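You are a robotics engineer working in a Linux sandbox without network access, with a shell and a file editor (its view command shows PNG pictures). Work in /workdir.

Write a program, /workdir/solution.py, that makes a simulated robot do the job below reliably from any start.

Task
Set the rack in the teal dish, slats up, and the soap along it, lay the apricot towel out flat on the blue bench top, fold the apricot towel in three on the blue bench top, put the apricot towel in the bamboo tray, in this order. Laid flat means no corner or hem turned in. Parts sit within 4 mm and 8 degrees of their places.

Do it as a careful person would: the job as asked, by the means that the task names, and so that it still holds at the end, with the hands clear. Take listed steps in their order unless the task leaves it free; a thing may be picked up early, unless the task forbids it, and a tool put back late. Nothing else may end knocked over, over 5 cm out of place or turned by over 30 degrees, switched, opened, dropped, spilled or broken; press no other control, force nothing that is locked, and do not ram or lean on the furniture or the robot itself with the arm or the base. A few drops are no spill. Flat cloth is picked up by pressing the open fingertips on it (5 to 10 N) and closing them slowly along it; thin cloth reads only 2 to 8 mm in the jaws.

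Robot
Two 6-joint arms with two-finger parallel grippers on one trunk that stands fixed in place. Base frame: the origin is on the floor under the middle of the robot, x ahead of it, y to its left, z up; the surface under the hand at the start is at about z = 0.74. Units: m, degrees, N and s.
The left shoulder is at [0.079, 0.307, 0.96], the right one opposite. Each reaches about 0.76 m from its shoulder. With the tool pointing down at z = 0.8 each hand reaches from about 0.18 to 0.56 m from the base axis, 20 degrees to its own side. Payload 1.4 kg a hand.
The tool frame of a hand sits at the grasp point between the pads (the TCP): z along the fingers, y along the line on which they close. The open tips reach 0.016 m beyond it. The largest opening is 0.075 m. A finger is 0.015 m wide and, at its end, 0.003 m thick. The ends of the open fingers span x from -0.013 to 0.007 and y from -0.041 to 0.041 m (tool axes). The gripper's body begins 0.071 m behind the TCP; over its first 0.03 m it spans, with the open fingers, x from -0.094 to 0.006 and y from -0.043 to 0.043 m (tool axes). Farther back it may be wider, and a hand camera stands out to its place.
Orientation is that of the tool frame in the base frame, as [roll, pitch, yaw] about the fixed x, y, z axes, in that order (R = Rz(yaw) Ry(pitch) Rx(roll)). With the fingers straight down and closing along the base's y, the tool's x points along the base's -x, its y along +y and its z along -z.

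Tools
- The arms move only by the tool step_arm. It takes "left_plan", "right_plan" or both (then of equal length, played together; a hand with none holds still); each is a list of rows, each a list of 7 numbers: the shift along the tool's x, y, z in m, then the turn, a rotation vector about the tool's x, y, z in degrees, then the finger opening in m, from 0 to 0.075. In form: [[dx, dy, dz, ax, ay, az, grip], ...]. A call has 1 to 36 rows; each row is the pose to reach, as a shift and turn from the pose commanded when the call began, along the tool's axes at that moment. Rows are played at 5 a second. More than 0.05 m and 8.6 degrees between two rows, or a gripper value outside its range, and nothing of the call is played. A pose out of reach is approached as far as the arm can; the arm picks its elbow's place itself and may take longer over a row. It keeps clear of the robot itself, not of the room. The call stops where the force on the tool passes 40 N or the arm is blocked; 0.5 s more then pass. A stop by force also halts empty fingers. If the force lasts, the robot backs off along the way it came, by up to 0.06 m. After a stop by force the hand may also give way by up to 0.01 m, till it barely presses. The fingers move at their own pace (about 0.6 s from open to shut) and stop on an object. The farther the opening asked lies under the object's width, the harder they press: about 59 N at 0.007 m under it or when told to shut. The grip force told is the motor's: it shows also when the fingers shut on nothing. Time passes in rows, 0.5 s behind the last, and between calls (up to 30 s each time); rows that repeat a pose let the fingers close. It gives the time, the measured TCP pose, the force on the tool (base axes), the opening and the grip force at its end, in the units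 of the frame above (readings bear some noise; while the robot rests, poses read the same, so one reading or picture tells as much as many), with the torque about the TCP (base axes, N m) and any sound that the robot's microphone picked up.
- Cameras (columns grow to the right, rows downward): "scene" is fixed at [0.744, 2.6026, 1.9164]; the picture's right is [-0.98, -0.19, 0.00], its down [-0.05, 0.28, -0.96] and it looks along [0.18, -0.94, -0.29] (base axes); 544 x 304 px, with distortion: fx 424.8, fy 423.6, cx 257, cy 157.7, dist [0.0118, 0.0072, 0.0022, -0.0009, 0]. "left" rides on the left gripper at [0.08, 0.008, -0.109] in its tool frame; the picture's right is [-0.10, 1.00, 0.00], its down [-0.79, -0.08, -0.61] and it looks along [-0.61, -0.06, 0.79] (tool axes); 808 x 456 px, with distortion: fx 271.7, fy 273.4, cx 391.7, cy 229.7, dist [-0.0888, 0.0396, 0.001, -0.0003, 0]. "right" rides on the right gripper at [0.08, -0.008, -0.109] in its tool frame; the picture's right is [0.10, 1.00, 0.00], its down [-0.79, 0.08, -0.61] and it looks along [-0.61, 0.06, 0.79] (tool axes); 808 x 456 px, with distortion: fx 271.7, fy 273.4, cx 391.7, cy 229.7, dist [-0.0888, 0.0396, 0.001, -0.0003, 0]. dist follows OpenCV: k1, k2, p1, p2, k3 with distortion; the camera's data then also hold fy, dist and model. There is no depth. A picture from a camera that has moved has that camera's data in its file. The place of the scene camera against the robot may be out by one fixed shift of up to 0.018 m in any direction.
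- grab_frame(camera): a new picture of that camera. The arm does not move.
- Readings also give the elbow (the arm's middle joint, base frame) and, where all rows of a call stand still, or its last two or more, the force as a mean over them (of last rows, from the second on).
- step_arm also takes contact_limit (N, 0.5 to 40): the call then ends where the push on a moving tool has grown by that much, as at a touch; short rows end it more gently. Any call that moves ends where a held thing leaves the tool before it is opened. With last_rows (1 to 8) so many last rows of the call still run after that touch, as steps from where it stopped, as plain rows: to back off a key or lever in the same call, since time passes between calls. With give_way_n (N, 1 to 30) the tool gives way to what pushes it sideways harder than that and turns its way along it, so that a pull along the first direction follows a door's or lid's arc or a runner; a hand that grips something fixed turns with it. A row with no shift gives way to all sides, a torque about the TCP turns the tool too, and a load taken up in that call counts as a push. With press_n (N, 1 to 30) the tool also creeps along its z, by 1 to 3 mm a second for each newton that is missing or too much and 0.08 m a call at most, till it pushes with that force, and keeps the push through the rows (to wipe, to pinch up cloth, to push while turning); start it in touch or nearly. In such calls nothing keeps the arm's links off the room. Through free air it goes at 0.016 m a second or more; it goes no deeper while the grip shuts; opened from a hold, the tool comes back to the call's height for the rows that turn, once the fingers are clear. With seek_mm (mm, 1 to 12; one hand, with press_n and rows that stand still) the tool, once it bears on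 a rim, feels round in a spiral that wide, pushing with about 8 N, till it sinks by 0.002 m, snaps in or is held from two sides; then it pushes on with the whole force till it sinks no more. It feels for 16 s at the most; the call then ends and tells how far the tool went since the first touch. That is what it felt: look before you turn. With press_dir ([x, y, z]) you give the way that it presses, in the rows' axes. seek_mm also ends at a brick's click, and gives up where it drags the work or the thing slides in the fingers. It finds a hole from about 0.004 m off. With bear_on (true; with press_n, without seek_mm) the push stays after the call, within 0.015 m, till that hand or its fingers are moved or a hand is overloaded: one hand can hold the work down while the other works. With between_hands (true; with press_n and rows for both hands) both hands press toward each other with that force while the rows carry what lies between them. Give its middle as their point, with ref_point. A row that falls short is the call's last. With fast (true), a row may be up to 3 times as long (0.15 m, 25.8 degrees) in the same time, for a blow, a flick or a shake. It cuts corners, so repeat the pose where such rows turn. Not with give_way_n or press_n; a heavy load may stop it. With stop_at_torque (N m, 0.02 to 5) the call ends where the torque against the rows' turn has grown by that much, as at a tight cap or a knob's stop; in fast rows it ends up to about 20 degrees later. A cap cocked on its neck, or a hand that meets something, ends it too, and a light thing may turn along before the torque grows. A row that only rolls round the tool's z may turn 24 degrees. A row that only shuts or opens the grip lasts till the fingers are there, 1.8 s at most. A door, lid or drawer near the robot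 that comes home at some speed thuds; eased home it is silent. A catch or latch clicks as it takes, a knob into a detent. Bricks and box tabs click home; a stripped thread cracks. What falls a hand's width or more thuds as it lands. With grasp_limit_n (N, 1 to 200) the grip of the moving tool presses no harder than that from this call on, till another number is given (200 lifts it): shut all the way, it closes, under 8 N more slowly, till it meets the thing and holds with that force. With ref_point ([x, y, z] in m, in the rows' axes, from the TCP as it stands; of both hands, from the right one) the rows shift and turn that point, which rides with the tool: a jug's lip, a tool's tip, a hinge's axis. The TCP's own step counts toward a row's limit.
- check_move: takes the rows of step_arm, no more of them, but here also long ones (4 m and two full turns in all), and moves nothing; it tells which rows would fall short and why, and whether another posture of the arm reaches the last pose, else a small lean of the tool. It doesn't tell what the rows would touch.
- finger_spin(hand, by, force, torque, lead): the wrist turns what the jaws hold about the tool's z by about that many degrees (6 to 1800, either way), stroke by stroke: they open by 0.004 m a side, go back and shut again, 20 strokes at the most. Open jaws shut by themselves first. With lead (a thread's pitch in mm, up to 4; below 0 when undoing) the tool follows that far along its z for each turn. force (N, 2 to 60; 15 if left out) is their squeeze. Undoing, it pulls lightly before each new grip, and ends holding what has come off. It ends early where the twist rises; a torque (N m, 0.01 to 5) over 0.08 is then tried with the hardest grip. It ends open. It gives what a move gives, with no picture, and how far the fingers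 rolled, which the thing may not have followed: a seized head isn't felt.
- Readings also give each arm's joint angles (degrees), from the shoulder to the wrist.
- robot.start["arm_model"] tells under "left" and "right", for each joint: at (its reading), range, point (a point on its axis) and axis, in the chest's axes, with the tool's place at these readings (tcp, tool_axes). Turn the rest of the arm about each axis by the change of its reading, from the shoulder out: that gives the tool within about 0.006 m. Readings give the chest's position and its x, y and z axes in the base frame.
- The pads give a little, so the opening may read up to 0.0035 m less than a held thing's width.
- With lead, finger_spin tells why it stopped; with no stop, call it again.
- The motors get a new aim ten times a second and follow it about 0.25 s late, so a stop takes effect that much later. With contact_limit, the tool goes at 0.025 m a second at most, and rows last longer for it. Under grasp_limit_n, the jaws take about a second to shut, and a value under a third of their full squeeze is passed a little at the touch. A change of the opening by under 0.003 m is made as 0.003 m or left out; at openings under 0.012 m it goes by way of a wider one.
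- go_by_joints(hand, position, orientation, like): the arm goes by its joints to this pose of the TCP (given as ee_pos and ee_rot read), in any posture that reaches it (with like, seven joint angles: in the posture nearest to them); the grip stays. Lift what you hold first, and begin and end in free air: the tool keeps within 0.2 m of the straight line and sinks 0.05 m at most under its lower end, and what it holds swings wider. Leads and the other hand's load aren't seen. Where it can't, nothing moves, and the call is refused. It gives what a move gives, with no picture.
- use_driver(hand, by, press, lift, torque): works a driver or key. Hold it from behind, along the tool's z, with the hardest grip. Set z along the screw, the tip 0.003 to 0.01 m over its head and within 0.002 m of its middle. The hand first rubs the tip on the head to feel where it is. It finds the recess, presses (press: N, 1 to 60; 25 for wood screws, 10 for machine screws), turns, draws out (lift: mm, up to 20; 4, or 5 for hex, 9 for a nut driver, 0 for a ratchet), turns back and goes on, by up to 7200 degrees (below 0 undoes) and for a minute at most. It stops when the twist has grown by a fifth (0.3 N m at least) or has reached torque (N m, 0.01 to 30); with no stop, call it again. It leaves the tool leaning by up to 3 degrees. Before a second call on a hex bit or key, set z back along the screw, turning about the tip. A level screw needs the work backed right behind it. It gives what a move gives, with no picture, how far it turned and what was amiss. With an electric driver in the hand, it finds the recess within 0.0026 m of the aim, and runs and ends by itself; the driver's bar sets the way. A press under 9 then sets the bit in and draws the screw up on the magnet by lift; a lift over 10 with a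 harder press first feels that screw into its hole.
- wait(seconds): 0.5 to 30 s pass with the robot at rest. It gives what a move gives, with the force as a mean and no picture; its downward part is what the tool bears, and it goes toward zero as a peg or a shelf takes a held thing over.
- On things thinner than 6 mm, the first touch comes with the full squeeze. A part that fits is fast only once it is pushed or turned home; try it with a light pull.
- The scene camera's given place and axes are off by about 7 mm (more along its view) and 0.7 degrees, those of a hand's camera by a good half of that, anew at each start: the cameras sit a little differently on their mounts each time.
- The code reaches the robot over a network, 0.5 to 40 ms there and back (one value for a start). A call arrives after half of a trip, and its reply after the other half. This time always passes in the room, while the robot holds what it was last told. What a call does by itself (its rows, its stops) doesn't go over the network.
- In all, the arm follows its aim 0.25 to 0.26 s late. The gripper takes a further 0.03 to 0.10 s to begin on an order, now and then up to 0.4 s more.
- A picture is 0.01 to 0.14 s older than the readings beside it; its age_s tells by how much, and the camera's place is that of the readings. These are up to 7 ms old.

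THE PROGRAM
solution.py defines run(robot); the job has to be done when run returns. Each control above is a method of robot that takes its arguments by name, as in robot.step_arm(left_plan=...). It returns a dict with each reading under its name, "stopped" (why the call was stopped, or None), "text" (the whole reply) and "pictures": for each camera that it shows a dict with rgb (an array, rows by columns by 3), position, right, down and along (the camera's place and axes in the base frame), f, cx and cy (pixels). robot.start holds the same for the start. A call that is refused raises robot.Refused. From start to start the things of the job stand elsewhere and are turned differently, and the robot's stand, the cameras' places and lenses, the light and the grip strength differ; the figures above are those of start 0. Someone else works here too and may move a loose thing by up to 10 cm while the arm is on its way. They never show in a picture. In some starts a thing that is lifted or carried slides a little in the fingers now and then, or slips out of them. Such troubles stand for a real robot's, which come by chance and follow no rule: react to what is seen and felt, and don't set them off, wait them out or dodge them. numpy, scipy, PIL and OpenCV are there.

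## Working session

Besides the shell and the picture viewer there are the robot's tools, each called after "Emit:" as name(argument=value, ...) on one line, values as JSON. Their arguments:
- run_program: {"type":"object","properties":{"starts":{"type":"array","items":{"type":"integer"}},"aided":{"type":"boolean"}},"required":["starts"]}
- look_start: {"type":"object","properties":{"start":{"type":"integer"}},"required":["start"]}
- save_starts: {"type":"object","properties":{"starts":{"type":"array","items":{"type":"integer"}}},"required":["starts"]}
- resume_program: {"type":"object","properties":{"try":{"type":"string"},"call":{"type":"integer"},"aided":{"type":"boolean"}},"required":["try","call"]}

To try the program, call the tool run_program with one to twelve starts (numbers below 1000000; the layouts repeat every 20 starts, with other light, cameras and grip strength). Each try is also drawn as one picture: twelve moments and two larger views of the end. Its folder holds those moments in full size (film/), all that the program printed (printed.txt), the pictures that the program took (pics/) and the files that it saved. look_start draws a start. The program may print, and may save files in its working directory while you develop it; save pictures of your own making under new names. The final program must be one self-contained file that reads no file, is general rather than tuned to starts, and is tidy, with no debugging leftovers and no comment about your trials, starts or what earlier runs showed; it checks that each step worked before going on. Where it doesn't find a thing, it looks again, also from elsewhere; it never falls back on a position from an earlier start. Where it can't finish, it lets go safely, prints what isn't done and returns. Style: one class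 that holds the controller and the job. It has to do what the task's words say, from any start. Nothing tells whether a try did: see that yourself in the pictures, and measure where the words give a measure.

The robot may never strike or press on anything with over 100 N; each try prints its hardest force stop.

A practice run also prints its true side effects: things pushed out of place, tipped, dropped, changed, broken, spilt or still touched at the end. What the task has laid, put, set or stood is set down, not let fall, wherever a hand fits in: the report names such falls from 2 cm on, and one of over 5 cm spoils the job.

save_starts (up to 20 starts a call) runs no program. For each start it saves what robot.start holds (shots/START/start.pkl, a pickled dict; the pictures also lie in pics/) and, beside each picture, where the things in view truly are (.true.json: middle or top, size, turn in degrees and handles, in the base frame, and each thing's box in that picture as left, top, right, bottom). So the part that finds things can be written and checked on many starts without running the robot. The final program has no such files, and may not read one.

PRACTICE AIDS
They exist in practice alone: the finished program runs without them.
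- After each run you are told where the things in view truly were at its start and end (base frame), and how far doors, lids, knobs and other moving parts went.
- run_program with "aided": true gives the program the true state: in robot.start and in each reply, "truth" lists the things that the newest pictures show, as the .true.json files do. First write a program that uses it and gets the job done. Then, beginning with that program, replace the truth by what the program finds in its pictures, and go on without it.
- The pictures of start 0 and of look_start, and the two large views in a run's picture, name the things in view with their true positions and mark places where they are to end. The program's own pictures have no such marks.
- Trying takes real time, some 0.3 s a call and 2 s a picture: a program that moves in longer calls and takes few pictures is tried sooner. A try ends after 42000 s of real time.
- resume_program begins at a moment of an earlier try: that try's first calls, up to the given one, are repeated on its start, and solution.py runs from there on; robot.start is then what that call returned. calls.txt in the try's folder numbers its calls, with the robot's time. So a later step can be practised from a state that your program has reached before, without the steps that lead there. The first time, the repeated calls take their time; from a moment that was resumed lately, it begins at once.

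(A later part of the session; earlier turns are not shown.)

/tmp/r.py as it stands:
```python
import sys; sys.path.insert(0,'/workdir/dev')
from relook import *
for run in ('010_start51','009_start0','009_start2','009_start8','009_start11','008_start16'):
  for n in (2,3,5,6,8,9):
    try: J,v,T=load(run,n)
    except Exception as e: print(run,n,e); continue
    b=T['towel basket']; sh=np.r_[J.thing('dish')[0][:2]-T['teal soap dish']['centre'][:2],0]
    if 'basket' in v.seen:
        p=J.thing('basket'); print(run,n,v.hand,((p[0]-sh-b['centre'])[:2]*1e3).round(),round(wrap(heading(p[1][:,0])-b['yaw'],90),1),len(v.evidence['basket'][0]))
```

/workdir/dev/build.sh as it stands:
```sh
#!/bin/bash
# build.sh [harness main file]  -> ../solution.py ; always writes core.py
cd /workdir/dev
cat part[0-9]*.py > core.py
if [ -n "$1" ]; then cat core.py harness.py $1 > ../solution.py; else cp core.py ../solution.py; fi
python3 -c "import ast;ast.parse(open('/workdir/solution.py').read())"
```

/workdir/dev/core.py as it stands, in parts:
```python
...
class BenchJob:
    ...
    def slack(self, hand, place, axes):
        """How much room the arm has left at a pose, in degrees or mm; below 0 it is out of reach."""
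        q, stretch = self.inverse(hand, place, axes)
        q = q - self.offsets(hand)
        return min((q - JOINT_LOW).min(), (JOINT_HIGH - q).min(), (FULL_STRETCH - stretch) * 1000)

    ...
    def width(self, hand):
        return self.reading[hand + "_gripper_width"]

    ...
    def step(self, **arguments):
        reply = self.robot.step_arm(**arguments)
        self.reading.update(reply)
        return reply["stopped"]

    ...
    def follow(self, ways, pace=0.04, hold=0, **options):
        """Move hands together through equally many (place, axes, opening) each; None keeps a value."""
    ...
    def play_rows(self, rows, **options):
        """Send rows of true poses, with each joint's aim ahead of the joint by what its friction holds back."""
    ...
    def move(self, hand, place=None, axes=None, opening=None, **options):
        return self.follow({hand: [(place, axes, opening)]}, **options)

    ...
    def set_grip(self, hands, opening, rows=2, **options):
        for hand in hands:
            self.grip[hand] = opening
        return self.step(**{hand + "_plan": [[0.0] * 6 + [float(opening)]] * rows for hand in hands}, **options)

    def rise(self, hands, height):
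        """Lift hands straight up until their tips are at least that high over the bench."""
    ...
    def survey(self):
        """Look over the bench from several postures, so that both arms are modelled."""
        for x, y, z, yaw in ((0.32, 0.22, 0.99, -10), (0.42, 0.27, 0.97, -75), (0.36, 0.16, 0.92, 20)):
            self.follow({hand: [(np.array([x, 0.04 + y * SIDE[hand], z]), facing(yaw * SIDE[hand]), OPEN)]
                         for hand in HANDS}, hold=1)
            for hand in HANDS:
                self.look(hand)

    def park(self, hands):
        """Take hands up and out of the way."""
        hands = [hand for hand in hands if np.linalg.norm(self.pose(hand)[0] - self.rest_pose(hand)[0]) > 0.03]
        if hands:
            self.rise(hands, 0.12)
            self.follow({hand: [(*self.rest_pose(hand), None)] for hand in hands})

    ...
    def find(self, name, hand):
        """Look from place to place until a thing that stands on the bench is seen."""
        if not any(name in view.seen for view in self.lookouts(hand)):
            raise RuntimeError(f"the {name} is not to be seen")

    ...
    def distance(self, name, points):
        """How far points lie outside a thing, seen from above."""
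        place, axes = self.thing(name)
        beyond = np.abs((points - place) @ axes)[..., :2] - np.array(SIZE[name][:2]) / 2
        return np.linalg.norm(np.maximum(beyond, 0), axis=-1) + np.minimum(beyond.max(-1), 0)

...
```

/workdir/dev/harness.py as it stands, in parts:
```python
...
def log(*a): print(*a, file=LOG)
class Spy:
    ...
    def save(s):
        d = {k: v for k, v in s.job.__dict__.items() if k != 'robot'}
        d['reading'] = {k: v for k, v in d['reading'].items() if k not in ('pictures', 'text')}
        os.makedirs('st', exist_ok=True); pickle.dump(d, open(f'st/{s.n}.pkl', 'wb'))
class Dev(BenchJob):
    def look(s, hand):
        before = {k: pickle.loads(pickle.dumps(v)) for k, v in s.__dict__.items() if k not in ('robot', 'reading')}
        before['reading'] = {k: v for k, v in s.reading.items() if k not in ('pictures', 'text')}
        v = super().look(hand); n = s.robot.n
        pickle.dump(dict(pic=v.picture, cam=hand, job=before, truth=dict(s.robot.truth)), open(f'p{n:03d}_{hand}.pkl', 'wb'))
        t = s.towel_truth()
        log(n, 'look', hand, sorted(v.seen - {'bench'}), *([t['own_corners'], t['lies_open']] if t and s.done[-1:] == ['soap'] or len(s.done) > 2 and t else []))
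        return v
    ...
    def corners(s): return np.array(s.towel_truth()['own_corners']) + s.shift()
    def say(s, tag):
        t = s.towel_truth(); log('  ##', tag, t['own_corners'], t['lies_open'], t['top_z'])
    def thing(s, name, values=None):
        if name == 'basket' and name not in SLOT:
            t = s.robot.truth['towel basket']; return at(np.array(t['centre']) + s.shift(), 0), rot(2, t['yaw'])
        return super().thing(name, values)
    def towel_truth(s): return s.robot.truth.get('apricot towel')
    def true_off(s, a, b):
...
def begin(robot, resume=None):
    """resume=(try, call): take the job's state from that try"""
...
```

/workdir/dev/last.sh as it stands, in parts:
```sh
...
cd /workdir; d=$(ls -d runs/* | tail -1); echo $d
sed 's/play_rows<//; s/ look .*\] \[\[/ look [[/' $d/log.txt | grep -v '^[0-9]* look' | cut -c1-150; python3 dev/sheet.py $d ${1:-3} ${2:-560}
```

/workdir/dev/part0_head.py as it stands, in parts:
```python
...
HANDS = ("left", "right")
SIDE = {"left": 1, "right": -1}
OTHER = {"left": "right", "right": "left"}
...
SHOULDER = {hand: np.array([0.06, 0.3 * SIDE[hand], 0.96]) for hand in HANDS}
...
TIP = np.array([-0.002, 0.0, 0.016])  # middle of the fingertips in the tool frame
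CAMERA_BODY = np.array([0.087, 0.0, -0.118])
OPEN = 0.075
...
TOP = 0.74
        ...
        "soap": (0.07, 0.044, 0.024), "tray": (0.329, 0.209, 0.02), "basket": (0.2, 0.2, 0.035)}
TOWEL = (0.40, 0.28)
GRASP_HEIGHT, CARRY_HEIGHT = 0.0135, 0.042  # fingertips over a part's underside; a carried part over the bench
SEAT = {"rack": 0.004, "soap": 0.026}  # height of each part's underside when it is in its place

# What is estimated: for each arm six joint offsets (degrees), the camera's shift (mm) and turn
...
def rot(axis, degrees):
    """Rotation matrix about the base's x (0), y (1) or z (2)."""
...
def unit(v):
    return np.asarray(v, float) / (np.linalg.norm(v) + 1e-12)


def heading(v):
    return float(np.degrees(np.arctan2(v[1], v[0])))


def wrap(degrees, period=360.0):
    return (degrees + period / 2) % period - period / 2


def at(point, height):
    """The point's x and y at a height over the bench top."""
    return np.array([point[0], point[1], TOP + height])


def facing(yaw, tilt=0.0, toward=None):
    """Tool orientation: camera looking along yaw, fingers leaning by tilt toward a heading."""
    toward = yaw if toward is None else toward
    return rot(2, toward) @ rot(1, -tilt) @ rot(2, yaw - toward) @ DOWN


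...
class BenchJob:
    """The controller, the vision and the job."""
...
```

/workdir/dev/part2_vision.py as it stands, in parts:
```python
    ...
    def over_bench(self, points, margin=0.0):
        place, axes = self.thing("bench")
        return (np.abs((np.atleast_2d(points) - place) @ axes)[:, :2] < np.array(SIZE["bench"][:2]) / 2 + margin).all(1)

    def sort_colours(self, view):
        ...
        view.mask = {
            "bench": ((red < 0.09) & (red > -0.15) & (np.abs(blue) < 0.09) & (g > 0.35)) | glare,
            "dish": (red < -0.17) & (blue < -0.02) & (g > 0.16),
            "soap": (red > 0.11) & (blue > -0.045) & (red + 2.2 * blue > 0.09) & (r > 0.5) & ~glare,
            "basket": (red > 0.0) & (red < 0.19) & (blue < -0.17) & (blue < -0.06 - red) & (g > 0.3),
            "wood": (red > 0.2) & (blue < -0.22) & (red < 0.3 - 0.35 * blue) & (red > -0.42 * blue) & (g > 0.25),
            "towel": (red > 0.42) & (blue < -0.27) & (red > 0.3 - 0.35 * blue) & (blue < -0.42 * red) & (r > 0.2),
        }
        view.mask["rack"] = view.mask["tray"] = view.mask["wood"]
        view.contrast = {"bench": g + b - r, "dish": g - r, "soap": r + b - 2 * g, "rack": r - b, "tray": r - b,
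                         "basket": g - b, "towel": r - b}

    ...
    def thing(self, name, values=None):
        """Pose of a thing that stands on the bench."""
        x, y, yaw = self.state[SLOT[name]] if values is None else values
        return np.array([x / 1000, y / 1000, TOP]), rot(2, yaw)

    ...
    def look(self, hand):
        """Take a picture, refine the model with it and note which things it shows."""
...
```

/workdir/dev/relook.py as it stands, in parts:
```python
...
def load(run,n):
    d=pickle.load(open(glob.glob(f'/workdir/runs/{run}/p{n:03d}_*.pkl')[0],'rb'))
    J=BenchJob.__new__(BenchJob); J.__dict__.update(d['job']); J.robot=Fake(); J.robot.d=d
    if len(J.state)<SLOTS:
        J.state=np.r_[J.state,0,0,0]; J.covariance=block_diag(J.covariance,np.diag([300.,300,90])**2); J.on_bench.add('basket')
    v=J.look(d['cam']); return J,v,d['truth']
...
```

View /tmp/z.png

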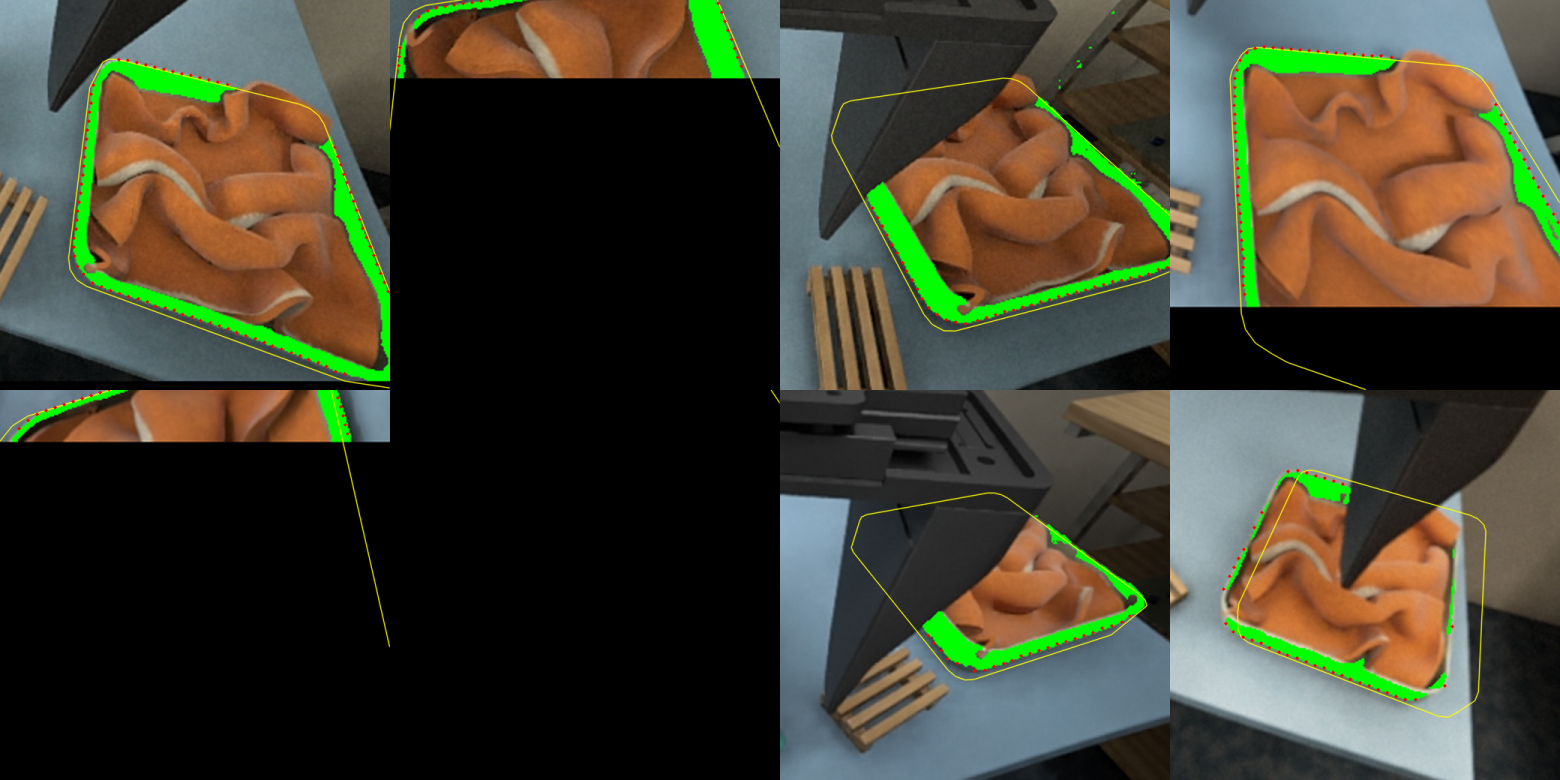

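```bash
cd /workdir/dev; python3 - <<'E'
v=open('part2_vision.py').read()
v=v.replace('''        view.mask["rack"] = view''','''        coarse = self.over_bench(ground).reshape(rows[grid].shape).astype(np.uint8)
        view.mask["basket"] &= cv2.resize(coarse, rows.shape[::-1], interpolation=cv2.INTER_NEAREST) > 0
        view.mask["rack"] = view''')
open('part2_vision.py','w').write(v)
E
cat > part4_cloth.py <<'E'

    # ------------------------------------------------------------------ handling cloth

    def obstacle_height(self, point, margin):
        """Height of what stands on the bench within a margin of a point."""
        return max(tall * (self.distance(name, point) < margin) for name, tall in STANDING.items())

    def pinch_pose(self, hand, tip, along=None):
        """The easiest TCP pose with both fingertips level at a point, closing along a heading if it can."""
        radial, options = heading(tip - SHOULDER[hand]), []
        for yaw in radial + np.arange(-90, 91, 7.5):
            for tilt in np.arange(0, 43, 3):
                axes = facing(yaw, tilt)
                place = tip - axes @ TIP
                if min(self.slack(hand, place + [0, 0, up], axes) for up in (0.0, 0.04)) > 3:
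                    camera = place + axes @ CAMERA_BODY
                    if camera[2] - TOP - self.obstacle_height(camera, 0.035) > 0.033:
                        miss = abs(wrap(yaw + 90 - along, 180)) if along is not None else 0.0
                        options.append((tilt + miss + 0.2 * abs(yaw - radial), place, axes))
                    break
        return min(options, key=lambda option: option[0])[1:] if options else None

    def air_pose(self, hand, tip, yaw=None, least=0.0):
        """TCP pose with the fingertips at a point, leaning no more than the reach needs."""
        yaw = heading(tip - SHOULDER[hand]) if yaw is None else yaw
        poses = []
        for tilt in np.arange(least, 103, 2.5):
            axes = facing(yaw, tilt)
            poses.append((self.slack(hand, tip - axes @ TIP, axes), tip - axes @ TIP, axes))
            if poses[-1][0] > 5:
                break
        return max(poses, key=lambda pose: pose[0])[1:]

    def attitude(self, hand):
        """The hand's yaw and tilt."""
        axes = self.pose(hand)[1]
        return heading(axes[:, 1]) - 90, np.degrees(np.arctan2(axes[2, 0] * -1, -axes[2, 2]))

    def sweep(self, paths, speed=0.15, yaws=None, least=0.0, hold=0):
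        """Lead the fingertips of one or both hands along equally many points each, starting and ending gently."""
        lines = {hand: np.array([self.tip(hand), *path]) for hand, path in paths.items()}
        marks = np.r_[0, np.cumsum(np.max([np.linalg.norm(np.diff(line, axis=0), axis=1) for line in lines.values()], 0) + 1e-6)]
        count = int(marks[-1] / speed * 5) + 5
        pace = np.minimum(1.0, np.minimum(np.arange(count) + 0.5, np.arange(count)[::-1] + 0.5) / 5)
        along = np.cumsum(pace) / pace.sum()
        rows = {}
        for hand, line in lines.items():
            tips = np.stack([np.interp(along * marks[-1], marks, line[:, k]) for k in range(3)], 1)
            yaw0, tilt0 = self.attitude(hand)
            blend = np.minimum(1.0, along * marks[-1] / min(marks[-1], 0.3))
            rows[hand] = []
            for tip, part in zip(tips, blend):
                yaw = (yaws or {}).get(hand, heading(tip - SHOULDER[hand]))
                pose = self.air_pose(hand, tip, yaw0 + wrap(yaw - yaw0) * part, tilt0 + (least - tilt0) * part)
                rows[hand].append((*pose, self.grip[hand]))
            rows[hand] += rows[hand][-1:] * hold
        return self.play_rows(rows)

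    def press(self, hand, openings, force):
        """Press the fingertips down while they go through these openings."""
        down = [float(v) for v in -self.pose(hand)[1][2]]
        self.step(**{hand + "_plan": [[0.0] * 6 + [float(opening)] for opening in openings]},
                  press_n=force, press_dir=down, grasp_limit_n=200)
        self.grip[hand], self.lead[hand] = openings[-1], np.zeros(6)

    def pinch(self, hand, place, axes, opening=0.05, force=7):
        """Pinch up the cloth under a TCP pose from just above it; tells whether there is cloth in the jaws."""
        self.move(hand, place - [0, 0, 0.012], axes, pace=0.01, contact_limit=7)
        self.press(hand, [opening] * 4, force)
        self.press(hand, [*np.arange(opening - 0.006, 0.0115, -0.006), 0.0], force)
        return self.has_cloth(hand)

    def has_cloth(self, hand):
        return 0.0012 < self.width(hand) < 0.035 and self.grip[hand] == 0.0

    def take_from_basket(self):
        """Pinch the towel up out of its basket, off its middle so that one corner will hang lowest."""
        hand = "right"
        for attempt in range(8):
            place, axes = self.thing("basket")
            ways = sorted((axes @ [i, j, 0] for i in (-1, 1) for j in (-1, 1)),
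                          key=lambda way: np.linalg.norm(place + 0.1 * way - [0.52, 0.0, TOP]))
            way = ways[attempt // 2]
            pose = self.pinch_pose(hand, place + 0.035 * way + [0, 0, 0.006], heading(way) + 90)
            if pose is None:
                continue
            self.rise([hand], 0.1)
            self.follow({hand: [(pose[0] + [0, 0, up], pose[1], 0.052) for up in (0.1, 0.06)]}, hold=1)
            self.look(hand)
            if np.linalg.norm(self.thing("basket")[0] - place) > 0.012:
                continue
            if self.pinch(hand, *pose, 0.052):
                self.sweep({hand: [at(self.tip(hand), 0.08), at(place, 0.2), at(place, 0.45), at(HANG[hand], 0.57)]}, 0.16)
            if self.has_cloth(hand):
                return
            self.set_grip([hand], OPEN)
        raise RuntimeError("the towel would not come out of its basket")

    def lowest_ray(self, view, hung):
        """The ray to the lowest point of a towel that hangs from a point, and how far under that it passes."""
        mask = cv2.morphologyEx(view.mask["towel"].astype(np.uint8), cv2.MORPH_OPEN, np.ones((3, 3), np.uint8))
        contours = [c[:, 0] for c in cv2.findContours(mask, cv2.RETR_EXTERNAL, cv2.CHAIN_APPROX_NONE)[0]
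                    if cv2.contourArea(c) > 250]
        if not contours:
            return None
        ways = (self.rays(view, np.vstack(contours)) * view.scale + view.shift) @ view.axes.T
        ahead = unit((hung - view.place) * [1, 1, 0])
        points = view.place + ways * ((hung - view.place) @ ahead / np.maximum(ways @ ahead, 1e-3))[:, None]
        points = points[(np.linalg.norm((points - hung)[:, :2], axis=1) < 0.13) & (np.abs(hung[2] - points[:, 2] - 0.35) < 0.25)]
        if len(points) < 30:
            return None
        return view.place, points[points[:, 2] < points[:, 2].min() + 0.002].mean(0)

    @staticmethod
    def crossing(rays):
        """The point nearest to some rays, each through two points, and how far it is from the farthest."""
        across = [np.eye(3) - np.outer(unit(b - a), unit(b - a)) for a, b in rays]
        point = np.linalg.solve(sum(across), sum(m @ a for m, (a, _) in zip(across, rays)))
        return point, max(np.linalg.norm(m @ (point - a)) for m, (a, _) in zip(across, rays))

    def take_lowest(self, hand):
        """Take the lowest corner of the towel that hangs from the other hand. Returns its length between the hands."""
        holder = OTHER[hand]
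        for attempt in range(5):
            hung = self.tip(holder)
            yaw = heading(hung - SHOULDER[hand])
            corner, rays = at(hung, 0.2), []
            for swing, back, tilt in ((-28 * SIDE[hand], 0.15, 52), (22 * SIDE[hand], 0.12, 62), (0, 0.075, 72)):
                axes = facing(yaw + swing, tilt)
                self.move(hand, corner - back * rot(2, yaw + swing)[:, 0] + [0, 0, 0.018 + 0.3 * back], axes, OPEN, hold=1)
                ray = self.lowest_ray(self.look(hand), hung)
                if ray is None:
                    break
                rays.append(ray)
                corner, miss = self.crossing(rays) if len(rays) > 1 else (ray[1], 0.0)
                self.note("lowest", corner, miss)
            else:
                goal = corner + [0, 0, 0.02] + 0.008 * axes[:, 2]
                self.follow({hand: [(goal - 0.04 * axes[:, 2], axes, None), (goal, axes, None)]}, pace=0.025, hold=1)
                self.note("at", self.look(hand) and self.pose(hand)[0], 0)
                self.set_grip([hand], 0.0, 3, grasp_limit_n=200)
                if self.has_cloth(hand):
                    return np.linalg.norm(self.tip(hand) - hung)
                self.move(hand, goal - 0.1 * axes[:, 2], axes, OPEN)
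            if not self.has_cloth(holder):
                break
        return None

    def hand_over(self, hand, length):
        """With both hands on the towel, let it hang from this one alone."""
        giver, spot = OTHER[hand], HANG[hand]
        aside = spot + [0, 0.05 * SIDE[giver]]
        self.sweep({hand: [at(spot, 0.4), at(spot, 0.63), at(spot, 0.63)],
                    giver: [at(HANG[giver], 0.52), at(HANG[giver], 0.5), at(aside, 0.63 - 0.85 * length)]}, 0.18)
        place, axes = self.pose(giver)
        self.set_grip([giver], OPEN, 3)
        self.move(giver, place - 0.12 * unit(axes[:, 2] * [1, 1, 0] + (place - SHOULDER[giver]) * [1, 1, 0]) - [0, 0, 0.03], pace=0.03)
E
python3 - <<'E'
h=open('/workdir/dev/part0_head.py').read()
h=h.replace('''TOWEL = (0.40, 0.28)
''','''TOWEL = (0.40, 0.28)
STANDING = {"dish": 0.052, "tray": 0.02, "basket": 0.036}  # heights of what the towel has to keep off
HANG = {hand: np.array([0.5, 0.1 * SIDE[hand]]) for hand in HANDS}  # where each hand lets the towel hang
''')
open('/workdir/dev/part0_head.py','w').write(h)
h=open('/workdir/dev/harness.py').read()
h=h[:h.index('    def thing(s, name')]+'''    def note(s, tag, p, x):
        K = s.corners(); k = K[np.linalg.norm(K - p, axis=1).argmin()]
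        log('   ', tag, p, 'true-est', ((k - p) * 1e3).round(), 'x', np.round(x, 4))
'''+h[h.index('    def towel_truth(s)'):]
h=h.replace('''log(n, 'look', hand, sorted(v.seen - {'bench'}), *([t['own_corners'], t['lies_open']] if t and s.done[-1:] == ['soap'] or len(s.done) > 2 and t else []))''','''log(n, 'look', hand, sorted(v.seen - {'bench'}))''')
open('/workdir/dev/harness.py','w').write(h)
E
cat > g_common.py <<'E'
def done(J):
    J.robot.save(); t=J.towel_truth(); print(J.robot.n,'w',J.width('left'),J.width('right'),'sim',J.robot.time,'real', round(time.time() - J.robot.t0))
E
cat > /tmp/m.py <<'E'
def run(robot):
    J = begin(robot)
    try:
        J.survey(); J.park(['left'])
        if 'basket' not in J.found: J.find('basket','right')
        if 'tray' not in J.found: J.find('tray','left')
        J.take_from_basket(); J.say('hung')
        n=J.take_lowest('left'); J.say('K1 %s'%n)
        if n:
            J.hand_over('left',n); J.say('over')
            n=J.take_lowest('right'); J.say('K2 %s'%n)
    except RuntimeError as e: print(e)
    done(J)
E
cat g_common.py /tmp/m.py > m.py; ./build.sh m.py; python3 /tmp/r.py; python3 -c "
from core import *
J=BenchJob.__new__(BenchJob); J.pose=lambda h:(0,facing(30,70)); print(J.attitude('left'))"
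```

```text
010_start51 3 right [5. 2.] 0.5 45
010_start51 6 right [ 3. -1.] 1.1 61
010_start51 9 right [ 6. -3.] 0.8 59
009_start0 3 right [ 3. -3.] 0.4 70
009_start2 9 right [ 2. -5.] 0.3 64
009_start8 3 right [ 9. -8.] 0.7 62
009_start11 3 right [ 4. 18.] 0.2 37
009_start11 9 right [ 6. -2.] 0.8 58
008_start16 3 right [6. 0.] 0.1 39
008_start16 6 right [ 5. -2.] -0.2 51
(30.000000000000014, np.float64(70.0))
```

Emit:
run_program(starts=[0,2,6,8,11,16], aided=true)

```text
start 0: the program ran to its end; ended at 88 s after 66 calls; force stops 0; side effects: apricot towel is still touched; picture: runs/013_start0/film.png
truly, at the start (base frame, m): teal soap dish middle [0.384, -0.089, 0.748], turned 101.0 degrees; slatted soap rack middle [0.335, -0.215, 0.751], turned -17.0 degrees; lavender guest soap middle [0.389, 0.048, 0.752], turned -44.0 degrees; apricot towel middle [0.417, -0.38, 0.76], its own corners [[0.327, -0.283, 0.769], [0.322, -0.463, 0.747], [0.497, -0.479, 0.782], [0.511, -0.29, 0.747]], 31% lying open; blue bench top top [0.628, 0.07, 0.74], turned -90.0 degrees; guest tray top [0.472, 0.482, 0.745], turned -92.0 degrees; towel basket middle [0.419, -0.38, 0.757], turned -92.0 degrees; bamboo tray middle [0.472, 0.482, 0.75], turned -92.0 degrees
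truly, at the end (base frame, m): teal soap dish middle [0.384, -0.089, 0.748], turned 101.0 degrees; slatted soap rack middle [0.335, -0.215, 0.751], turned -17.0 degrees; lavender guest soap middle [0.389, 0.048, 0.752], turned -44.0 degrees; apricot towel middle [0.505, -0.109, 1.148], its own corners [[0.535, -0.054, 0.981], [0.453, -0.124, 0.929], [0.565, -0.164, 1.122], [0.491, -0.047, 1.296]], 13% lying open; blue bench top top [0.628, 0.07, 0.74], turned -90.0 degrees; guest tray top [0.472, 0.482, 0.745], turned -92.0 degrees; towel basket middle [0.419, -0.38, 0.757], turned -92.0 degrees
66 w 0.0749 0.0042 sim 87.5 real 821

start 2: the program ran to its end; ended at 74 s after 47 calls; force stops 0; side effects: apricot towel is still touched; picture: runs/013_start2/film.png
truly, at the start (base frame, m): teal soap dish middle [0.275, -0.086, 0.748], turned -85.0 degrees; slatted soap rack middle [0.271, -0.209, 0.751], turned -92.0 degrees; lavender guest soap middle [0.29, 0.054, 0.752], turned 110.0 degrees; apricot towel middle [0.328, -0.382, 0.76], its own corners [[0.225, -0.3, 0.769], [0.247, -0.479, 0.747], [0.423, -0.468, 0.782], [0.408, -0.279, 0.747]], 31% lying open; blue bench top top [0.528, 0.07, 0.74], turned -90.0 degrees; guest tray top [0.37, 0.478, 0.745], turned -85.0 degrees; towel basket middle [0.33, -0.382, 0.757], turned -83.0 degrees
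truly, at the end (base frame, m): teal soap dish middle [0.275, -0.086, 0.748], turned -85.0 degrees; slatted soap rack middle [0.271, -0.209, 0.751], turned -92.0 degrees; lavender guest soap middle [0.29, 0.054, 0.752], turned 110.0 degrees; apricot towel middle [0.497, 0.099, 1.232], its own corners [[0.565, 0.111, 1.214], [0.484, 0.101, 1.335], [0.475, 0.071, 1.081], [0.518, 0.147, 1.006]], 11% lying open; blue bench top top [0.528, 0.07, 0.74], turned -90.0 degrees; guest tray top [0.37, 0.478, 0.745], turned -85.0 degrees
47 w 0.0039 0.0332 sim 74.0 real 610

start 6: the program ran to its end; ended at 81 s after 47 calls; force stops 0; side effects: apricot towel is still touched; picture: runs/013_start6/film.png
truly, at the start (base frame, m): teal soap dish middle [0.337, -0.116, 0.748], turned 12.0 degrees; slatted soap rack middle [0.307, -0.271, 0.751], turned -137.0 degrees; lavender guest soap middle [0.303, 0.044, 0.752], turned 62.0 degrees; apricot towel middle [0.512, -0.345, 0.76], its own corners [[0.381, -0.328, 0.769], [0.493, -0.469, 0.747], [0.637, -0.369, 0.782], [0.526, -0.215, 0.747]], 32% lying open; blue bench top top [0.578, 0.02, 0.74], turned -90.0 degrees; guest tray top [0.435, 0.388, 0.745], turned -89.0 degrees; bamboo tray middle [0.435, 0.388, 0.75], turned -89.0 degrees; towel basket middle [0.513, -0.343, 0.757], turned -52.0 degrees
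truly, at the end (base frame, m): teal soap dish middle [0.337, -0.116, 0.748], turned 12.0 degrees; slatted soap rack middle [0.307, -0.271, 0.751], turned -137.0 degrees; lavender guest soap middle [0.303, 0.044, 0.752], turned 62.0 degrees; apricot towel middle [0.481, 0.097, 1.242], its own corners [[0.447, 0.128, 1.384], [0.499, 0.132, 1.23], [0.506, 0.132, 1.011], [0.425, 0.116, 1.098]], 9% lying open; blue bench top top [0.578, 0.02, 0.74], turned -90.0 degrees; guest tray top [0.435, 0.388, 0.745], turned -89.0 degrees; bamboo tray middle [0.435, 0.388, 0.75], turned -89.0 degrees
47 w 0.0068 0.0019 sim 81.0 real 776

start 8: the program ran to its end; ended at 82 s after 51 calls; force stops 0; side effects: apricot towel is still touched; picture: runs/013_start8/film.png
truly, at the start (base frame, m): teal soap dish middle [0.404, -0.127, 0.748], turned -80.0 degrees; slatted soap rack middle [0.401, -0.27, 0.751], turned -75.0 degrees; lavender guest soap middle [0.417, 0.038, 0.752], turned -66.0 degrees; apricot towel middle [0.505, -0.445, 0.76], its own corners [[0.408, -0.356, 0.769], [0.418, -0.536, 0.747], [0.594, -0.537, 0.782], [0.592, -0.347, 0.747]], 30% lying open; blue bench top top [0.678, 0.02, 0.74], turned -90.0 degrees; guest tray top [0.53, 0.359, 0.745], turned -86.0 degrees; bamboo tray middle [0.53, 0.359, 0.75], turned -86.0 degrees; towel basket middle [0.507, -0.445, 0.757], turned -87.0 degrees
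truly, at the end (base frame, m): teal soap dish middle [0.404, -0.127, 0.748], turned -80.0 degrees; slatted soap rack middle [0.401, -0.27, 0.751], turned -75.0 degrees; lavender guest soap middle [0.417, 0.038, 0.752], turned -66.0 degrees; apricot towel middle [0.496, 0.094, 1.186], its own corners [[0.434, 0.136, 1.049], [0.507, 0.065, 0.944], [0.461, 0.097, 1.166], [0.464, 0.131, 1.363]], 11% lying open; blue bench top top [0.678, 0.02, 0.74], turned -90.0 degrees; guest tray top [0.53, 0.359, 0.745], turned -86.0 degrees; bamboo tray middle [0.53, 0.359, 0.75], turned -86.0 degrees
51 w 0.0317 0.0029 sim 82.2 real 683

start 11: the program ran to its end; ended at 85 s after 66 calls; force stops 0; side effects: apricot towel is still touched; picture: runs/013_start11/film.png
truly, at the start (base frame, m): teal soap dish middle [0.431, 0.084, 0.748], turned 41.0 degrees; slatted soap rack middle [0.416, -0.059, 0.751], turned 56.0 degrees; lavender guest soap middle [0.392, 0.199, 0.752], turned 64.0 degrees; apricot towel middle [0.481, -0.249, 0.76], its own corners [[0.397, -0.148, 0.769], [0.382, -0.328, 0.747], [0.556, -0.353, 0.782], [0.58, -0.164, 0.747]], 31% lying open; blue bench top top [0.678, 0.22, 0.74], turned -90.0 degrees; guest tray top [0.532, 0.622, 0.745], turned -89.0 degrees; towel basket middle [0.483, -0.25, 0.757], turned -95.0 degrees
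truly, at the end (base frame, m): teal soap dish middle [0.431, 0.084, 0.748], turned 41.0 degrees; slatted soap rack middle [0.416, -0.059, 0.751], turned 56.0 degrees; lavender guest soap middle [0.392, 0.199, 0.752], turned 64.0 degrees; apricot towel middle [0.51, -0.099, 1.13], its own corners [[0.57, -0.112, 0.984], [0.469, -0.091, 0.928], [0.538, -0.121, 1.064], [0.518, -0.046, 1.131]], 12% lying open; blue bench top top [0.678, 0.22, 0.74], turned -90.0 degrees; guest tray top [0.532, 0.622, 0.745], turned -89.0 degrees; towel basket middle [0.483, -0.25, 0.757], turned -95.0 degrees
66 w 0.0749 0.0038 sim 84.5 real 729

start 16: the program ran to its end; ended at 54 s after 38 calls; force stops 0; side effects: apricot towel is still touched; picture: runs/013_start16/film.png
truly, at the start (base frame, m): teal soap dish middle [0.425, 0.071, 0.748], turned -166.0 degrees; slatted soap rack middle [0.421, -0.135, 0.751], turned 114.0 degrees; lavender guest soap middle [0.422, 0.183, 0.752], turned -92.0 degrees; apricot towel middle [0.594, -0.266, 0.76], its own corners [[0.485, -0.192, 0.769], [0.521, -0.369, 0.747], [0.696, -0.344, 0.782], [0.665, -0.156, 0.747]], 31% lying open; blue bench top top [0.678, 0.17, 0.74], turned -90.0 degrees; guest tray top [0.515, 0.531, 0.745], turned -93.0 degrees; bamboo tray middle [0.515, 0.531, 0.75], turned -93.0 degrees
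truly, at the end (base frame, m): teal soap dish middle [0.425, 0.071, 0.748], turned -166.0 degrees; slatted soap rack middle [0.421, -0.135, 0.751], turned 114.0 degrees; lavender guest soap middle [0.422, 0.183, 0.752], turned -92.0 degrees; apricot towel middle [0.477, 0.086, 1.294], its own corners [[0.41, 0.068, 1.126], [0.371, 0.113, 1.191], [0.509, 0.099, 1.34], [0.561, 0.088, 1.207]], 14% lying open; blue bench top top [0.678, 0.17, 0.74], turned -90.0 degrees; guest tray top [0.515, 0.531, 0.745], turned -93.0 degrees; towel basket middle [0.596, -0.265, 0.757], turned -78.0 degrees
38 w 0.0025 0.075 sim 54.1 real 451
```

```bash
cd /workdir; for r in 013_start0 013_start2 013_start6 013_start8 013_start11 013_start16; do echo $r; grep -v '^[0-9]* look' runs/$r/log.txt | sed 's/play_rows<//' | grep -E '##|lowest \[|  at |set_grip|stopped|press' | cut -c1-150; done
```

```text
013_start0
13 16.8 move<pinch 8 R[ 0.46  -0.345  0.021] w0.0521 F[1.2, -0.2, 1.3] stopped in row 8 (right hand): the force on the tool changed
14 18.2 press<pinch<take_from_basket 4 R[ 0.46  -0.346  0.018] w0.0521 F[-2.6, -0.6, 5.5] 
15 26.3 press<pinch<take_from_basket 7 R[ 0.462 -0.347  0.015] w0.0084 F[-2.6, 0.4, 9.1] 
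  ## hung [[0.547, -0.06, 0.983], [0.444, -0.104, 0.933], [0.561, -0.164, 1.122], [0.49, -0.048, 1.3]] 0.13 1.339
    lowest [ 0.452 -0.124  0.937] true-est [ 0. 18. -5.] x 0.0
    lowest [ 0.45  -0.104  0.94 ] true-est [ 3. -0. -9.] x 0.0014
    lowest [ 0.451 -0.104  0.939] true-est [ 4. -1. -8.] x 0.0027
    at [ 0.457 -0.109  0.956] true-est [ 14. -20. -25.] x 0
25 43.6 set_grip<take_lowest 3 L[ 0.468 -0.119  0.212] w0.0000 F[-1.8, 2.2, -0.3] 
    lowest [ 0.457 -0.119  0.934] true-est [-1. 17. -4.] x 0.0
    lowest [ 0.455 -0.105  0.937] true-est [-1.  0. -7.] x 0.0004
    lowest [ 0.455 -0.106  0.937] true-est [-2.  1. -7.] x 0.0012
    at [ 0.46  -0.109  0.953] true-est [  9. -21. -22.] x 0
35 54.4 set_grip<take_lowest 3 L[ 0.472 -0.121  0.21 ] w0.0000 F[-1.6, 1.9, -0.2] 
    lowest [ 0.459 -0.118  0.934] true-est [-1. 13. -5.] x 0.0
    lowest [ 0.457 -0.107  0.936] true-est [-4.  1. -6.] x 0.0003
    lowest [ 0.457 -0.107  0.936] true-est [-4.  2. -6.] x 0.0014
    at [ 0.464 -0.111  0.955] true-est [  6. -23. -25.] x 0
45 65.0 set_grip<take_lowest 3 L[ 0.476 -0.122  0.212] w0.0000 F[-1.2, 0.8, 0.6] 
    lowest [ 0.459 -0.117  0.932] true-est [ 0. 16. -3.] x 0.0
    lowest [ 0.457 -0.106  0.935] true-est [-3.  1. -6.] x 0.0004
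    lowest [ 0.457 -0.107  0.935] true-est [-4.  2. -5.] x 0.0017
    at [ 0.461 -0.111  0.95 ] true-est [  9. -19. -20.] x 0
55 75.7 set_grip<take_lowest 3 L[ 0.473 -0.121  0.206] w0.0000 F[-1.4, 1.3, 0.0] 
    lowest [ 0.458 -0.117  0.932] true-est [-0. 14. -3.] x 0.0
    lowest [ 0.457 -0.107  0.935] true-est [-3.  2. -6.] x 0.0004
    lowest [ 0.456 -0.108  0.935] true-est [-4.  3. -6.] x 0.0016
    at [ 0.46  -0.114  0.952] true-est [ 14. -17. -22.] x 0
65 86.4 set_grip<take_lowest 3 L[ 0.473 -0.125  0.209] w0.0000 F[-1.7, 1.8, 0.8] 
  ## K1 None [[0.537, -0.053, 0.981], [0.452, -0.123, 0.929], [0.565, -0.164, 1.122], [0.491, -0.047, 1.296]] 0.13 1.336
013_start2
13 17.6 move<pinch 8 R[ 0.361 -0.347  0.018] w0.0520 F[-0.7, 0.0, 2.5] stopped in row 8 (right hand): the force on the tool changed
14 18.9 press<pinch<take_from_basket 4 R[ 0.361 -0.347  0.015] w0.0520 F[0.0, -0.5, 6.4] 
15 21.8 press<pinch<take_from_basket 7 R[ 0.362 -0.35   0.016] w0.0146 F[0.2, 1.0, 1.0] stopped in row 6 (right hand): the held thing left the tool;
  ## hung [[0.619, -0.113, 0.985], [0.486, -0.028, 0.918], [0.548, -0.121, 1.142], [0.566, -0.135, 1.292]] 0.12 1.351
    lowest [ 0.498 -0.104  0.894] true-est [-14.  65.  21.] x 0.0
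    lowest [ 0.479 -0.043  0.919] true-est [ 3.  4. -4.] x 0.0011
    lowest [ 0.478 -0.044  0.919] true-est [ 1.  2. -4.] x 0.0024
    at [ 0.481 -0.047  0.935] true-est [ 15.  -9. -21.] x 0
25 40.3 set_grip<take_lowest 3 L[ 0.493 -0.059  0.192] w0.0000 F[-1.8, 1.3, 0.3] 
    lowest [ 0.497 -0.1    0.894] true-est [-16.  60.  20.] x 0.0
    lowest [ 0.479 -0.045  0.917] true-est [-2.  3. -3.] x 0.0014
    lowest [ 0.478 -0.046  0.918] true-est [-2.  3. -4.] x 0.0025
    at [ 0.486 -0.051  0.94 ] true-est [ 15.  -9. -27.] x 0
35 55.0 set_grip<take_lowest 3 L[ 0.497 -0.063  0.198] w0.0040 F[-1.6, 2.0, 0.6] 
  ## K1 0.36365174062438654 [[0.617, -0.114, 0.985], [0.488, -0.05, 0.919], [0.548, -0.141, 1.144], [0.566, -0.135, 1.292]] 0.1 1.35
37 62.6 set_grip<hand_over 3 R[0.502 0.056 0.328] w0.0750 F[-2.7, -1.6, -1.3] 
  ## over [[0.554, 0.119, 1.211], [0.484, 0.101, 1.334], [0.448, 0.142, 1.09], [0.518, 0.093, 0.994]] 0.12 1.419
    lowest [0.49  0.102 0.994] true-est [-3. -5. -1.] x 0.0
    lowest [0.493 0.112 0.994] true-est [-7. -2. -0.] x 0.0009
    lowest [0.49  0.115 0.995] true-est [-7.  4. -1.] x 0.0065
    at [0.495 0.12  1.012] true-est [13. 33. -8.] x 0
47 74.0 set_grip<take_lowest 3 R[0.508 0.131 0.269] w0.0332 F[-1.6, -1.6, 0.6] 
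  ## K2 0.34939925500172964 [[0.565, 0.111, 1.214], [0.484, 0.101, 1.335], [0.475, 0.071, 1.081], [0.518, 0.147, 1.006]] 0.11 1.42
013_start6
13 18.0 move<pinch 8 R[ 0.516 -0.296  0.018] w0.0521 F[1.4, 0.6, 1.6] stopped in row 8 (right hand): the force on the tool changed
14 19.3 press<pinch<take_from_basket 4 R[ 0.517 -0.296  0.016] w0.0521 F[-0.7, 1.0, 5.0] 
15 27.1 press<pinch<take_from_basket 7 R[ 0.525 -0.298  0.009] w0.0080 F[-3.3, 0.5, 9.5] 
  ## hung [[0.515, -0.088, 0.942], [0.6, -0.127, 0.88], [0.572, -0.119, 1.105], [0.569, -0.062, 1.277]] 0.14 1.309
    lowest [ 0.555 -0.09   0.896] true-est [ 15. -35. -18.] x 0.0
    lowest [ 0.569 -0.117  0.885] true-est [ 1. -7. -8.] x 0.0002
    lowest [ 0.57  -0.116  0.885] true-est [ 4. -9. -7.] x 0.0027
    at [ 0.578 -0.123  0.905] true-est [  2.  -9. -21.] x 0
25 46.2 set_grip<take_lowest 3 L[ 0.59  -0.134  0.162] w0.0000 F[-2.5, 2.6, -0.6] 
    lowest [ 0.545 -0.092  0.895] true-est [ 12. -34. -19.] x 0.0
    lowest [ 0.552 -0.108  0.887] true-est [ 16. -13. -10.] x 0.0007
    lowest [ 0.555 -0.108  0.885] true-est [ 11. -12.  -9.] x 0.0057
    at [ 0.563 -0.113  0.908] true-est [  3. -17. -27.] x 0
35 57.8 set_grip<take_lowest 3 L[ 0.575 -0.124  0.165] w0.0068 F[-1.5, 0.5, 0.4] 
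  ## K1 0.37413620375251205 [[0.541, -0.091, 0.943], [0.587, -0.133, 0.881], [0.591, -0.131, 1.114], [0.57, -0.063, 1.275]] 0.11 1.307
37 66.2 set_grip<hand_over 3 R[0.503 0.061 0.317] w0.0749 F[0.7, 1.5, 0.5] 
  ## over [[0.448, 0.128, 1.381], [0.499, 0.136, 1.227], [0.479, 0.102, 1.006], [0.403, 0.062, 1.103]] 0.12 1.45
    lowest [0.483 0.112 1.003] true-est [-11. -44.   1.] x 0.0
    lowest [0.473 0.073 1.006] true-est [18. 10. -1.] x 0.0023
    lowest [0.474 0.072 1.007] true-est [16. 15. -2.] x 0.0036
    at [0.479 0.077 1.023] true-est [ 24.  30. -14.] x 0
47 81.0 set_grip<take_lowest 3 R[0.492 0.089 0.282] w0.0019 F[-0.1, -0.5, 0.4] 
  ## K2 0.3279387969331654 [[0.447, 0.128, 1.384], [0.499, 0.132, 1.23], [0.506, 0.132, 1.011], [0.425, 0.116, 1.098]] 0.09 1.453
013_start8
13 16.4 move<pinch 8 R[ 0.557 -0.416  0.061] w0.0519 F[-0.6, 0.6, -0.1] stopped in row 2 (right hand): the force on the tool changed
14 17.8 press<pinch<take_from_basket 4 R[ 0.558 -0.416  0.054] w0.0519 F[-1.6, 0.7, -0.1] 
15 23.9 press<pinch<take_from_basket 7 R[ 0.561 -0.417  0.017] w0.0000 F[0.3, 0.8, 8.0] 
16 25.2 set_grip<take_from_basket 2 R[ 0.572 -0.425  0.019] w0.0744 F[0.9, -0.4, 7.8] 
20 28.9 move<pinch 9 R[ 0.567 -0.414  0.069] w0.0519 F[-5.2, 1.0, -1.1] stopped in row 2 (right hand): the force on the tool changed
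21 30.2 press<pinch<take_from_basket 4 R[ 0.569 -0.414  0.064] w0.0519 F[-2.0, 0.1, 0.0] 
22 32.6 press<pinch<take_from_basket 7 R[ 0.569 -0.413  0.053] w0.0000 F[-0.9, 0.0, 0.8] 
23 33.9 set_grip<take_from_basket 2 R[ 0.566 -0.413  0.046] w0.0748 F[-0.2, -0.3, 0.4] 
27 41.8 move<pinch 7 R[ 0.496 -0.419  0.02 ] w0.0517 F[0.9, -0.9, 1.3] stopped in row 7 (right hand): the force on the tool changed
28 43.1 press<pinch<take_from_basket 4 R[ 0.495 -0.419  0.017] w0.0517 F[0.8, -0.8, 4.4] 
29 46.1 press<pinch<take_from_basket 7 R[ 0.503 -0.415  0.015] w0.0066 F[-1.2, 0.0, 7.3] 
  ## hung [[0.495, -0.059, 1.038], [0.566, -0.103, 1.025], [0.515, -0.137, 1.115], [0.52, -0.025, 1.118]] 0.14 1.307
    lowest [ 0.553 -0.078  1.033] true-est [-37.  19.   5.] x 0.0
    lowest [ 0.554 -0.08   1.034] true-est [ 30. -28.  -9.] x 0.0013
    lowest [ 0.553 -0.081  1.034] true-est [ 29. -27.  -9.] x 0.0022
    at [ 0.56  -0.085  1.049] true-est [ 11. -22.  -9.] x 0
39 63.8 set_grip<take_lowest 3 L[ 0.572 -0.096  0.304] w0.0319 F[-3.1, 2.5, -0.3] 
  ## K1 0.23631324094121572 [[0.571, -0.101, 1.042], [0.583, -0.137, 1.032], [0.519, -0.147, 1.117], [0.549, -0.064, 1.123]] 0.13 1.306
40 69.3 sweep<hand_over 22 L[0.511 0.095 0.551] w0.0317 F[-1.2, 1.2, -2.6] R[0.507 0.059 0.508] w0.0055 F[0.8, 0.2, 0.3] stopped in row 22 (left hand)
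41 70.8 set_grip<hand_over 3 R[0.511 0.051 0.505] w0.0748 F[1.0, -2.3, 0.9] 
  ## over [[0.46, 0.149, 1.054], [0.505, 0.047, 0.941], [0.447, 0.098, 1.165], [0.464, 0.131, 1.362]] 0.14 1.405
    lowest [0.535 0.09  0.934] true-est [-22. -37.   6.] x 0.0
    lowest [0.521 0.064 0.951] true-est [-12.   1. -11.] x 0.0088
    lowest [0.509 0.047 0.964] true-est [  2.  -0. -22.] x 0.0228
    at [0.512 0.053 0.976] true-est [ 30. -14. -31.] x 0
51 82.2 set_grip<take_lowest 3 R[0.524 0.063 0.233] w0.0029 F[-2.1, -2.2, -0.1] 
  ## K2 0.3230461855856305 [[0.433, 0.136, 1.049], [0.507, 0.065, 0.944], [0.461, 0.097, 1.166], [0.464, 0.131, 1.363]] 0.11 1.406
013_start11
13 16.5 move<pinch 7 R[ 0.518 -0.221  0.022] w0.0521 F[0.7, 0.1, 1.0] stopped in row 7 (right hand): the force on the tool changed
14 17.8 press<pinch<take_from_basket 4 R[ 0.518 -0.22   0.019] w0.0521 F[-1.2, 0.0, 5.1] 
15 25.6 press<pinch<take_from_basket 7 R[ 0.519 -0.22   0.015] w0.0072 F[-3.8, -1.2, 8.1] 
  ## hung [[0.566, -0.113, 0.984], [0.454, -0.097, 0.931], [0.536, -0.124, 1.066], [0.517, -0.05, 1.132]] 0.13 1.284
    lowest [ 0.466 -0.115  0.925] true-est [-6. 35.  4.] x 0.0
    lowest [ 0.462 -0.096  0.933] true-est [-5.  5. -4.] x 0.0021
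    lowest [ 0.462 -0.094  0.934] true-est [-5. 11. -5.] x 0.0028
    at [ 0.467 -0.099  0.952] true-est [ 17. -11. -23.] x 0
25 41.8 set_grip<take_lowest 3 L[ 0.479 -0.11   0.209] w0.0000 F[-1.9, 1.1, 1.4] 
    lowest [ 0.463 -0.116  0.928] true-est [-3. 22. -0.] x 0.0
    lowest [ 0.458 -0.085  0.936] true-est [ 2.  3. -8.] x 0.0005
    lowest [ 0.457 -0.086  0.935] true-est [ 2. -1. -7.] x 0.0016
    at [ 0.462 -0.093  0.952] true-est [ 12. -13. -24.] x 0
35 52.1 set_grip<take_lowest 3 L[ 0.474 -0.103  0.207] w0.0000 F[-0.8, 1.5, 0.4] 
    lowest [ 0.464 -0.115  0.928] true-est [-4. 23. -0.] x 0.0
    lowest [ 0.459 -0.086  0.936] true-est [ 1.  4. -7.] x 0.0003
    lowest [ 0.458 -0.087  0.935] true-est [ 1.  0. -7.] x 0.0019
    at [ 0.463 -0.092  0.954] true-est [ 13. -14. -26.] x 0
45 62.4 set_grip<take_lowest 3 L[ 0.475 -0.103  0.209] w0.0000 F[-1.4, 1.0, 0.0] 
    lowest [ 0.464 -0.115  0.928] true-est [-3. 23.  0.] x 0.0
    lowest [ 0.459 -0.086  0.936] true-est [ 1.  3. -7.] x 0.0001
    lowest [ 0.458 -0.087  0.935] true-est [ 1. -1. -6.] x 0.0027
    at [ 0.464 -0.093  0.952] true-est [ 14. -13. -23.] x 0
55 73.0 set_grip<take_lowest 3 L[ 0.475 -0.104  0.209] w0.0000 F[-1.6, 1.4, 0.2] 
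    lowest [ 0.465 -0.115  0.927] true-est [-3. 23.  1.] x 0.0
    lowest [ 0.459 -0.085  0.935] true-est [ 0.  4. -6.] x 0.0001
    lowest [ 0.458 -0.087  0.935] true-est [ 1. -1. -6.] x 0.003
    at [ 0.462 -0.091  0.948] true-est [ 11. -12. -20.] x 0
65 83.4 set_grip<take_lowest 3 L[ 0.474 -0.102  0.205] w0.0000 F[-2.5, 1.5, 0.2] 
  ## K1 None [[0.57, -0.112, 0.984], [0.469, -0.091, 0.928], [0.538, -0.121, 1.064], [0.518, -0.046, 1.131]] 0.12 1.283
013_start16
13 14.6 move<pinch 7 R[ 0.55  -0.24   0.059] w0.0520 F[-1.7, -0.9, 0.3] stopped in row 1 (right hand): the force on the tool changed
14 15.9 press<pinch<take_from_basket 4 R[ 0.552 -0.24   0.05 ] w0.0520 F[0.5, 0.4, 1.2] 
15 22.0 press<pinch<take_from_basket 7 R[ 0.557 -0.24   0.021] w0.0035 F[0.7, 0.0, 7.4] 
  ## hung [[0.512, -0.06, 1.149], [0.541, -0.138, 1.114], [0.541, -0.124, 0.934], [0.525, -0.036, 0.961]] 0.14 1.291
    lowest [ 0.527 -0.094  0.937] true-est [  6. -12.  -4.] x 0.0
    lowest [ 0.533 -0.109  0.935] true-est [ 1.  1. -2.] x 0.0013
    lowest [ 0.532 -0.109  0.935] true-est [-3.  3. -2.] x 0.0014
    at [ 0.537 -0.116  0.953] true-est [  4.   4. -19.] x 0
25 39.1 set_grip<take_lowest 3 L[ 0.549 -0.126  0.208] w0.0025 F[-1.0, 1.2, 0.7] 
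  ## K1 0.329046734703855 [[0.519, -0.07, 1.147], [0.542, -0.139, 1.113], [0.554, -0.123, 0.931], [0.562, -0.078, 0.964]] 0.13 1.291
27 46.6 set_grip<hand_over 3 R[0.501 0.058 0.356] w0.0750 F[-2.9, -1.5, -2.0] 
  ## over [[0.406, 0.053, 1.127], [0.375, 0.114, 1.189], [0.51, 0.1, 1.339], [0.561, 0.089, 1.206]] 0.13 1.461
  ## K2 None [[0.41, 0.068, 1.126], [0.371, 0.113, 1.191], [0.509, 0.099, 1.34], [0.561, 0.088, 1.207]] 0.14 1.462
```

```bash
cd /workdir; ls runs/013_start0/*.pkl | head -20; python3 - <<'E'
import pickle,glob
from PIL import Image,ImageDraw
fs=[f'runs/013_start0/p0{n}_left.pkl' for n in (18,20,22,24)]+['runs/013_start2/p034_left.pkl','runs/013_start2/p046_right.pkl','runs/013_start8/p038_left.pkl','runs/013_start6/p046_right.pkl','runs/013_start16/p024_left.pkl']
w=560;h=w*456//808
im=Image.new('RGB',(w*3,h*3))
for i,f in enumerate(fs):
    a=Image.fromarray(pickle.load(open(f,'rb'))['pic']['rgb']).resize((w,h),Image.LANCZOS).rotate(180)
    ImageDraw.Draw(a).text((3,3),f[9:-4],fill=(255,255,0)); im.paste(a,(w*(i%3),h*(i//3)))
im.save('/tmp/z.png')
E
```

```text
runs/013_start0/p002_left.pkl
runs/013_start0/p003_right.pkl
runs/013_start0/p005_left.pkl
runs/013_start0/p006_right.pkl
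runs/013_start0/p008_left.pkl
runs/013_start0/p009_right.pkl
runs/013_start0/p012_right.pkl
runs/013_start0/p018_left.pkl
runs/013_start0/p020_left.pkl
runs/013_start0/p022_left.pkl
runs/013_start0/p024_left.pkl
runs/013_start0/p028_left.pkl
runs/013_start0/p030_left.pkl
runs/013_start0/p032_left.pkl
runs/013_start0/p034_left.pkl
runs/013_start0/p038_left.pkl
runs/013_start0/p040_left.pkl
runs/013_start0/p042_left.pkl
runs/013_start0/p044_left.pkl
runs/013_start0/p048_left.pkl
```

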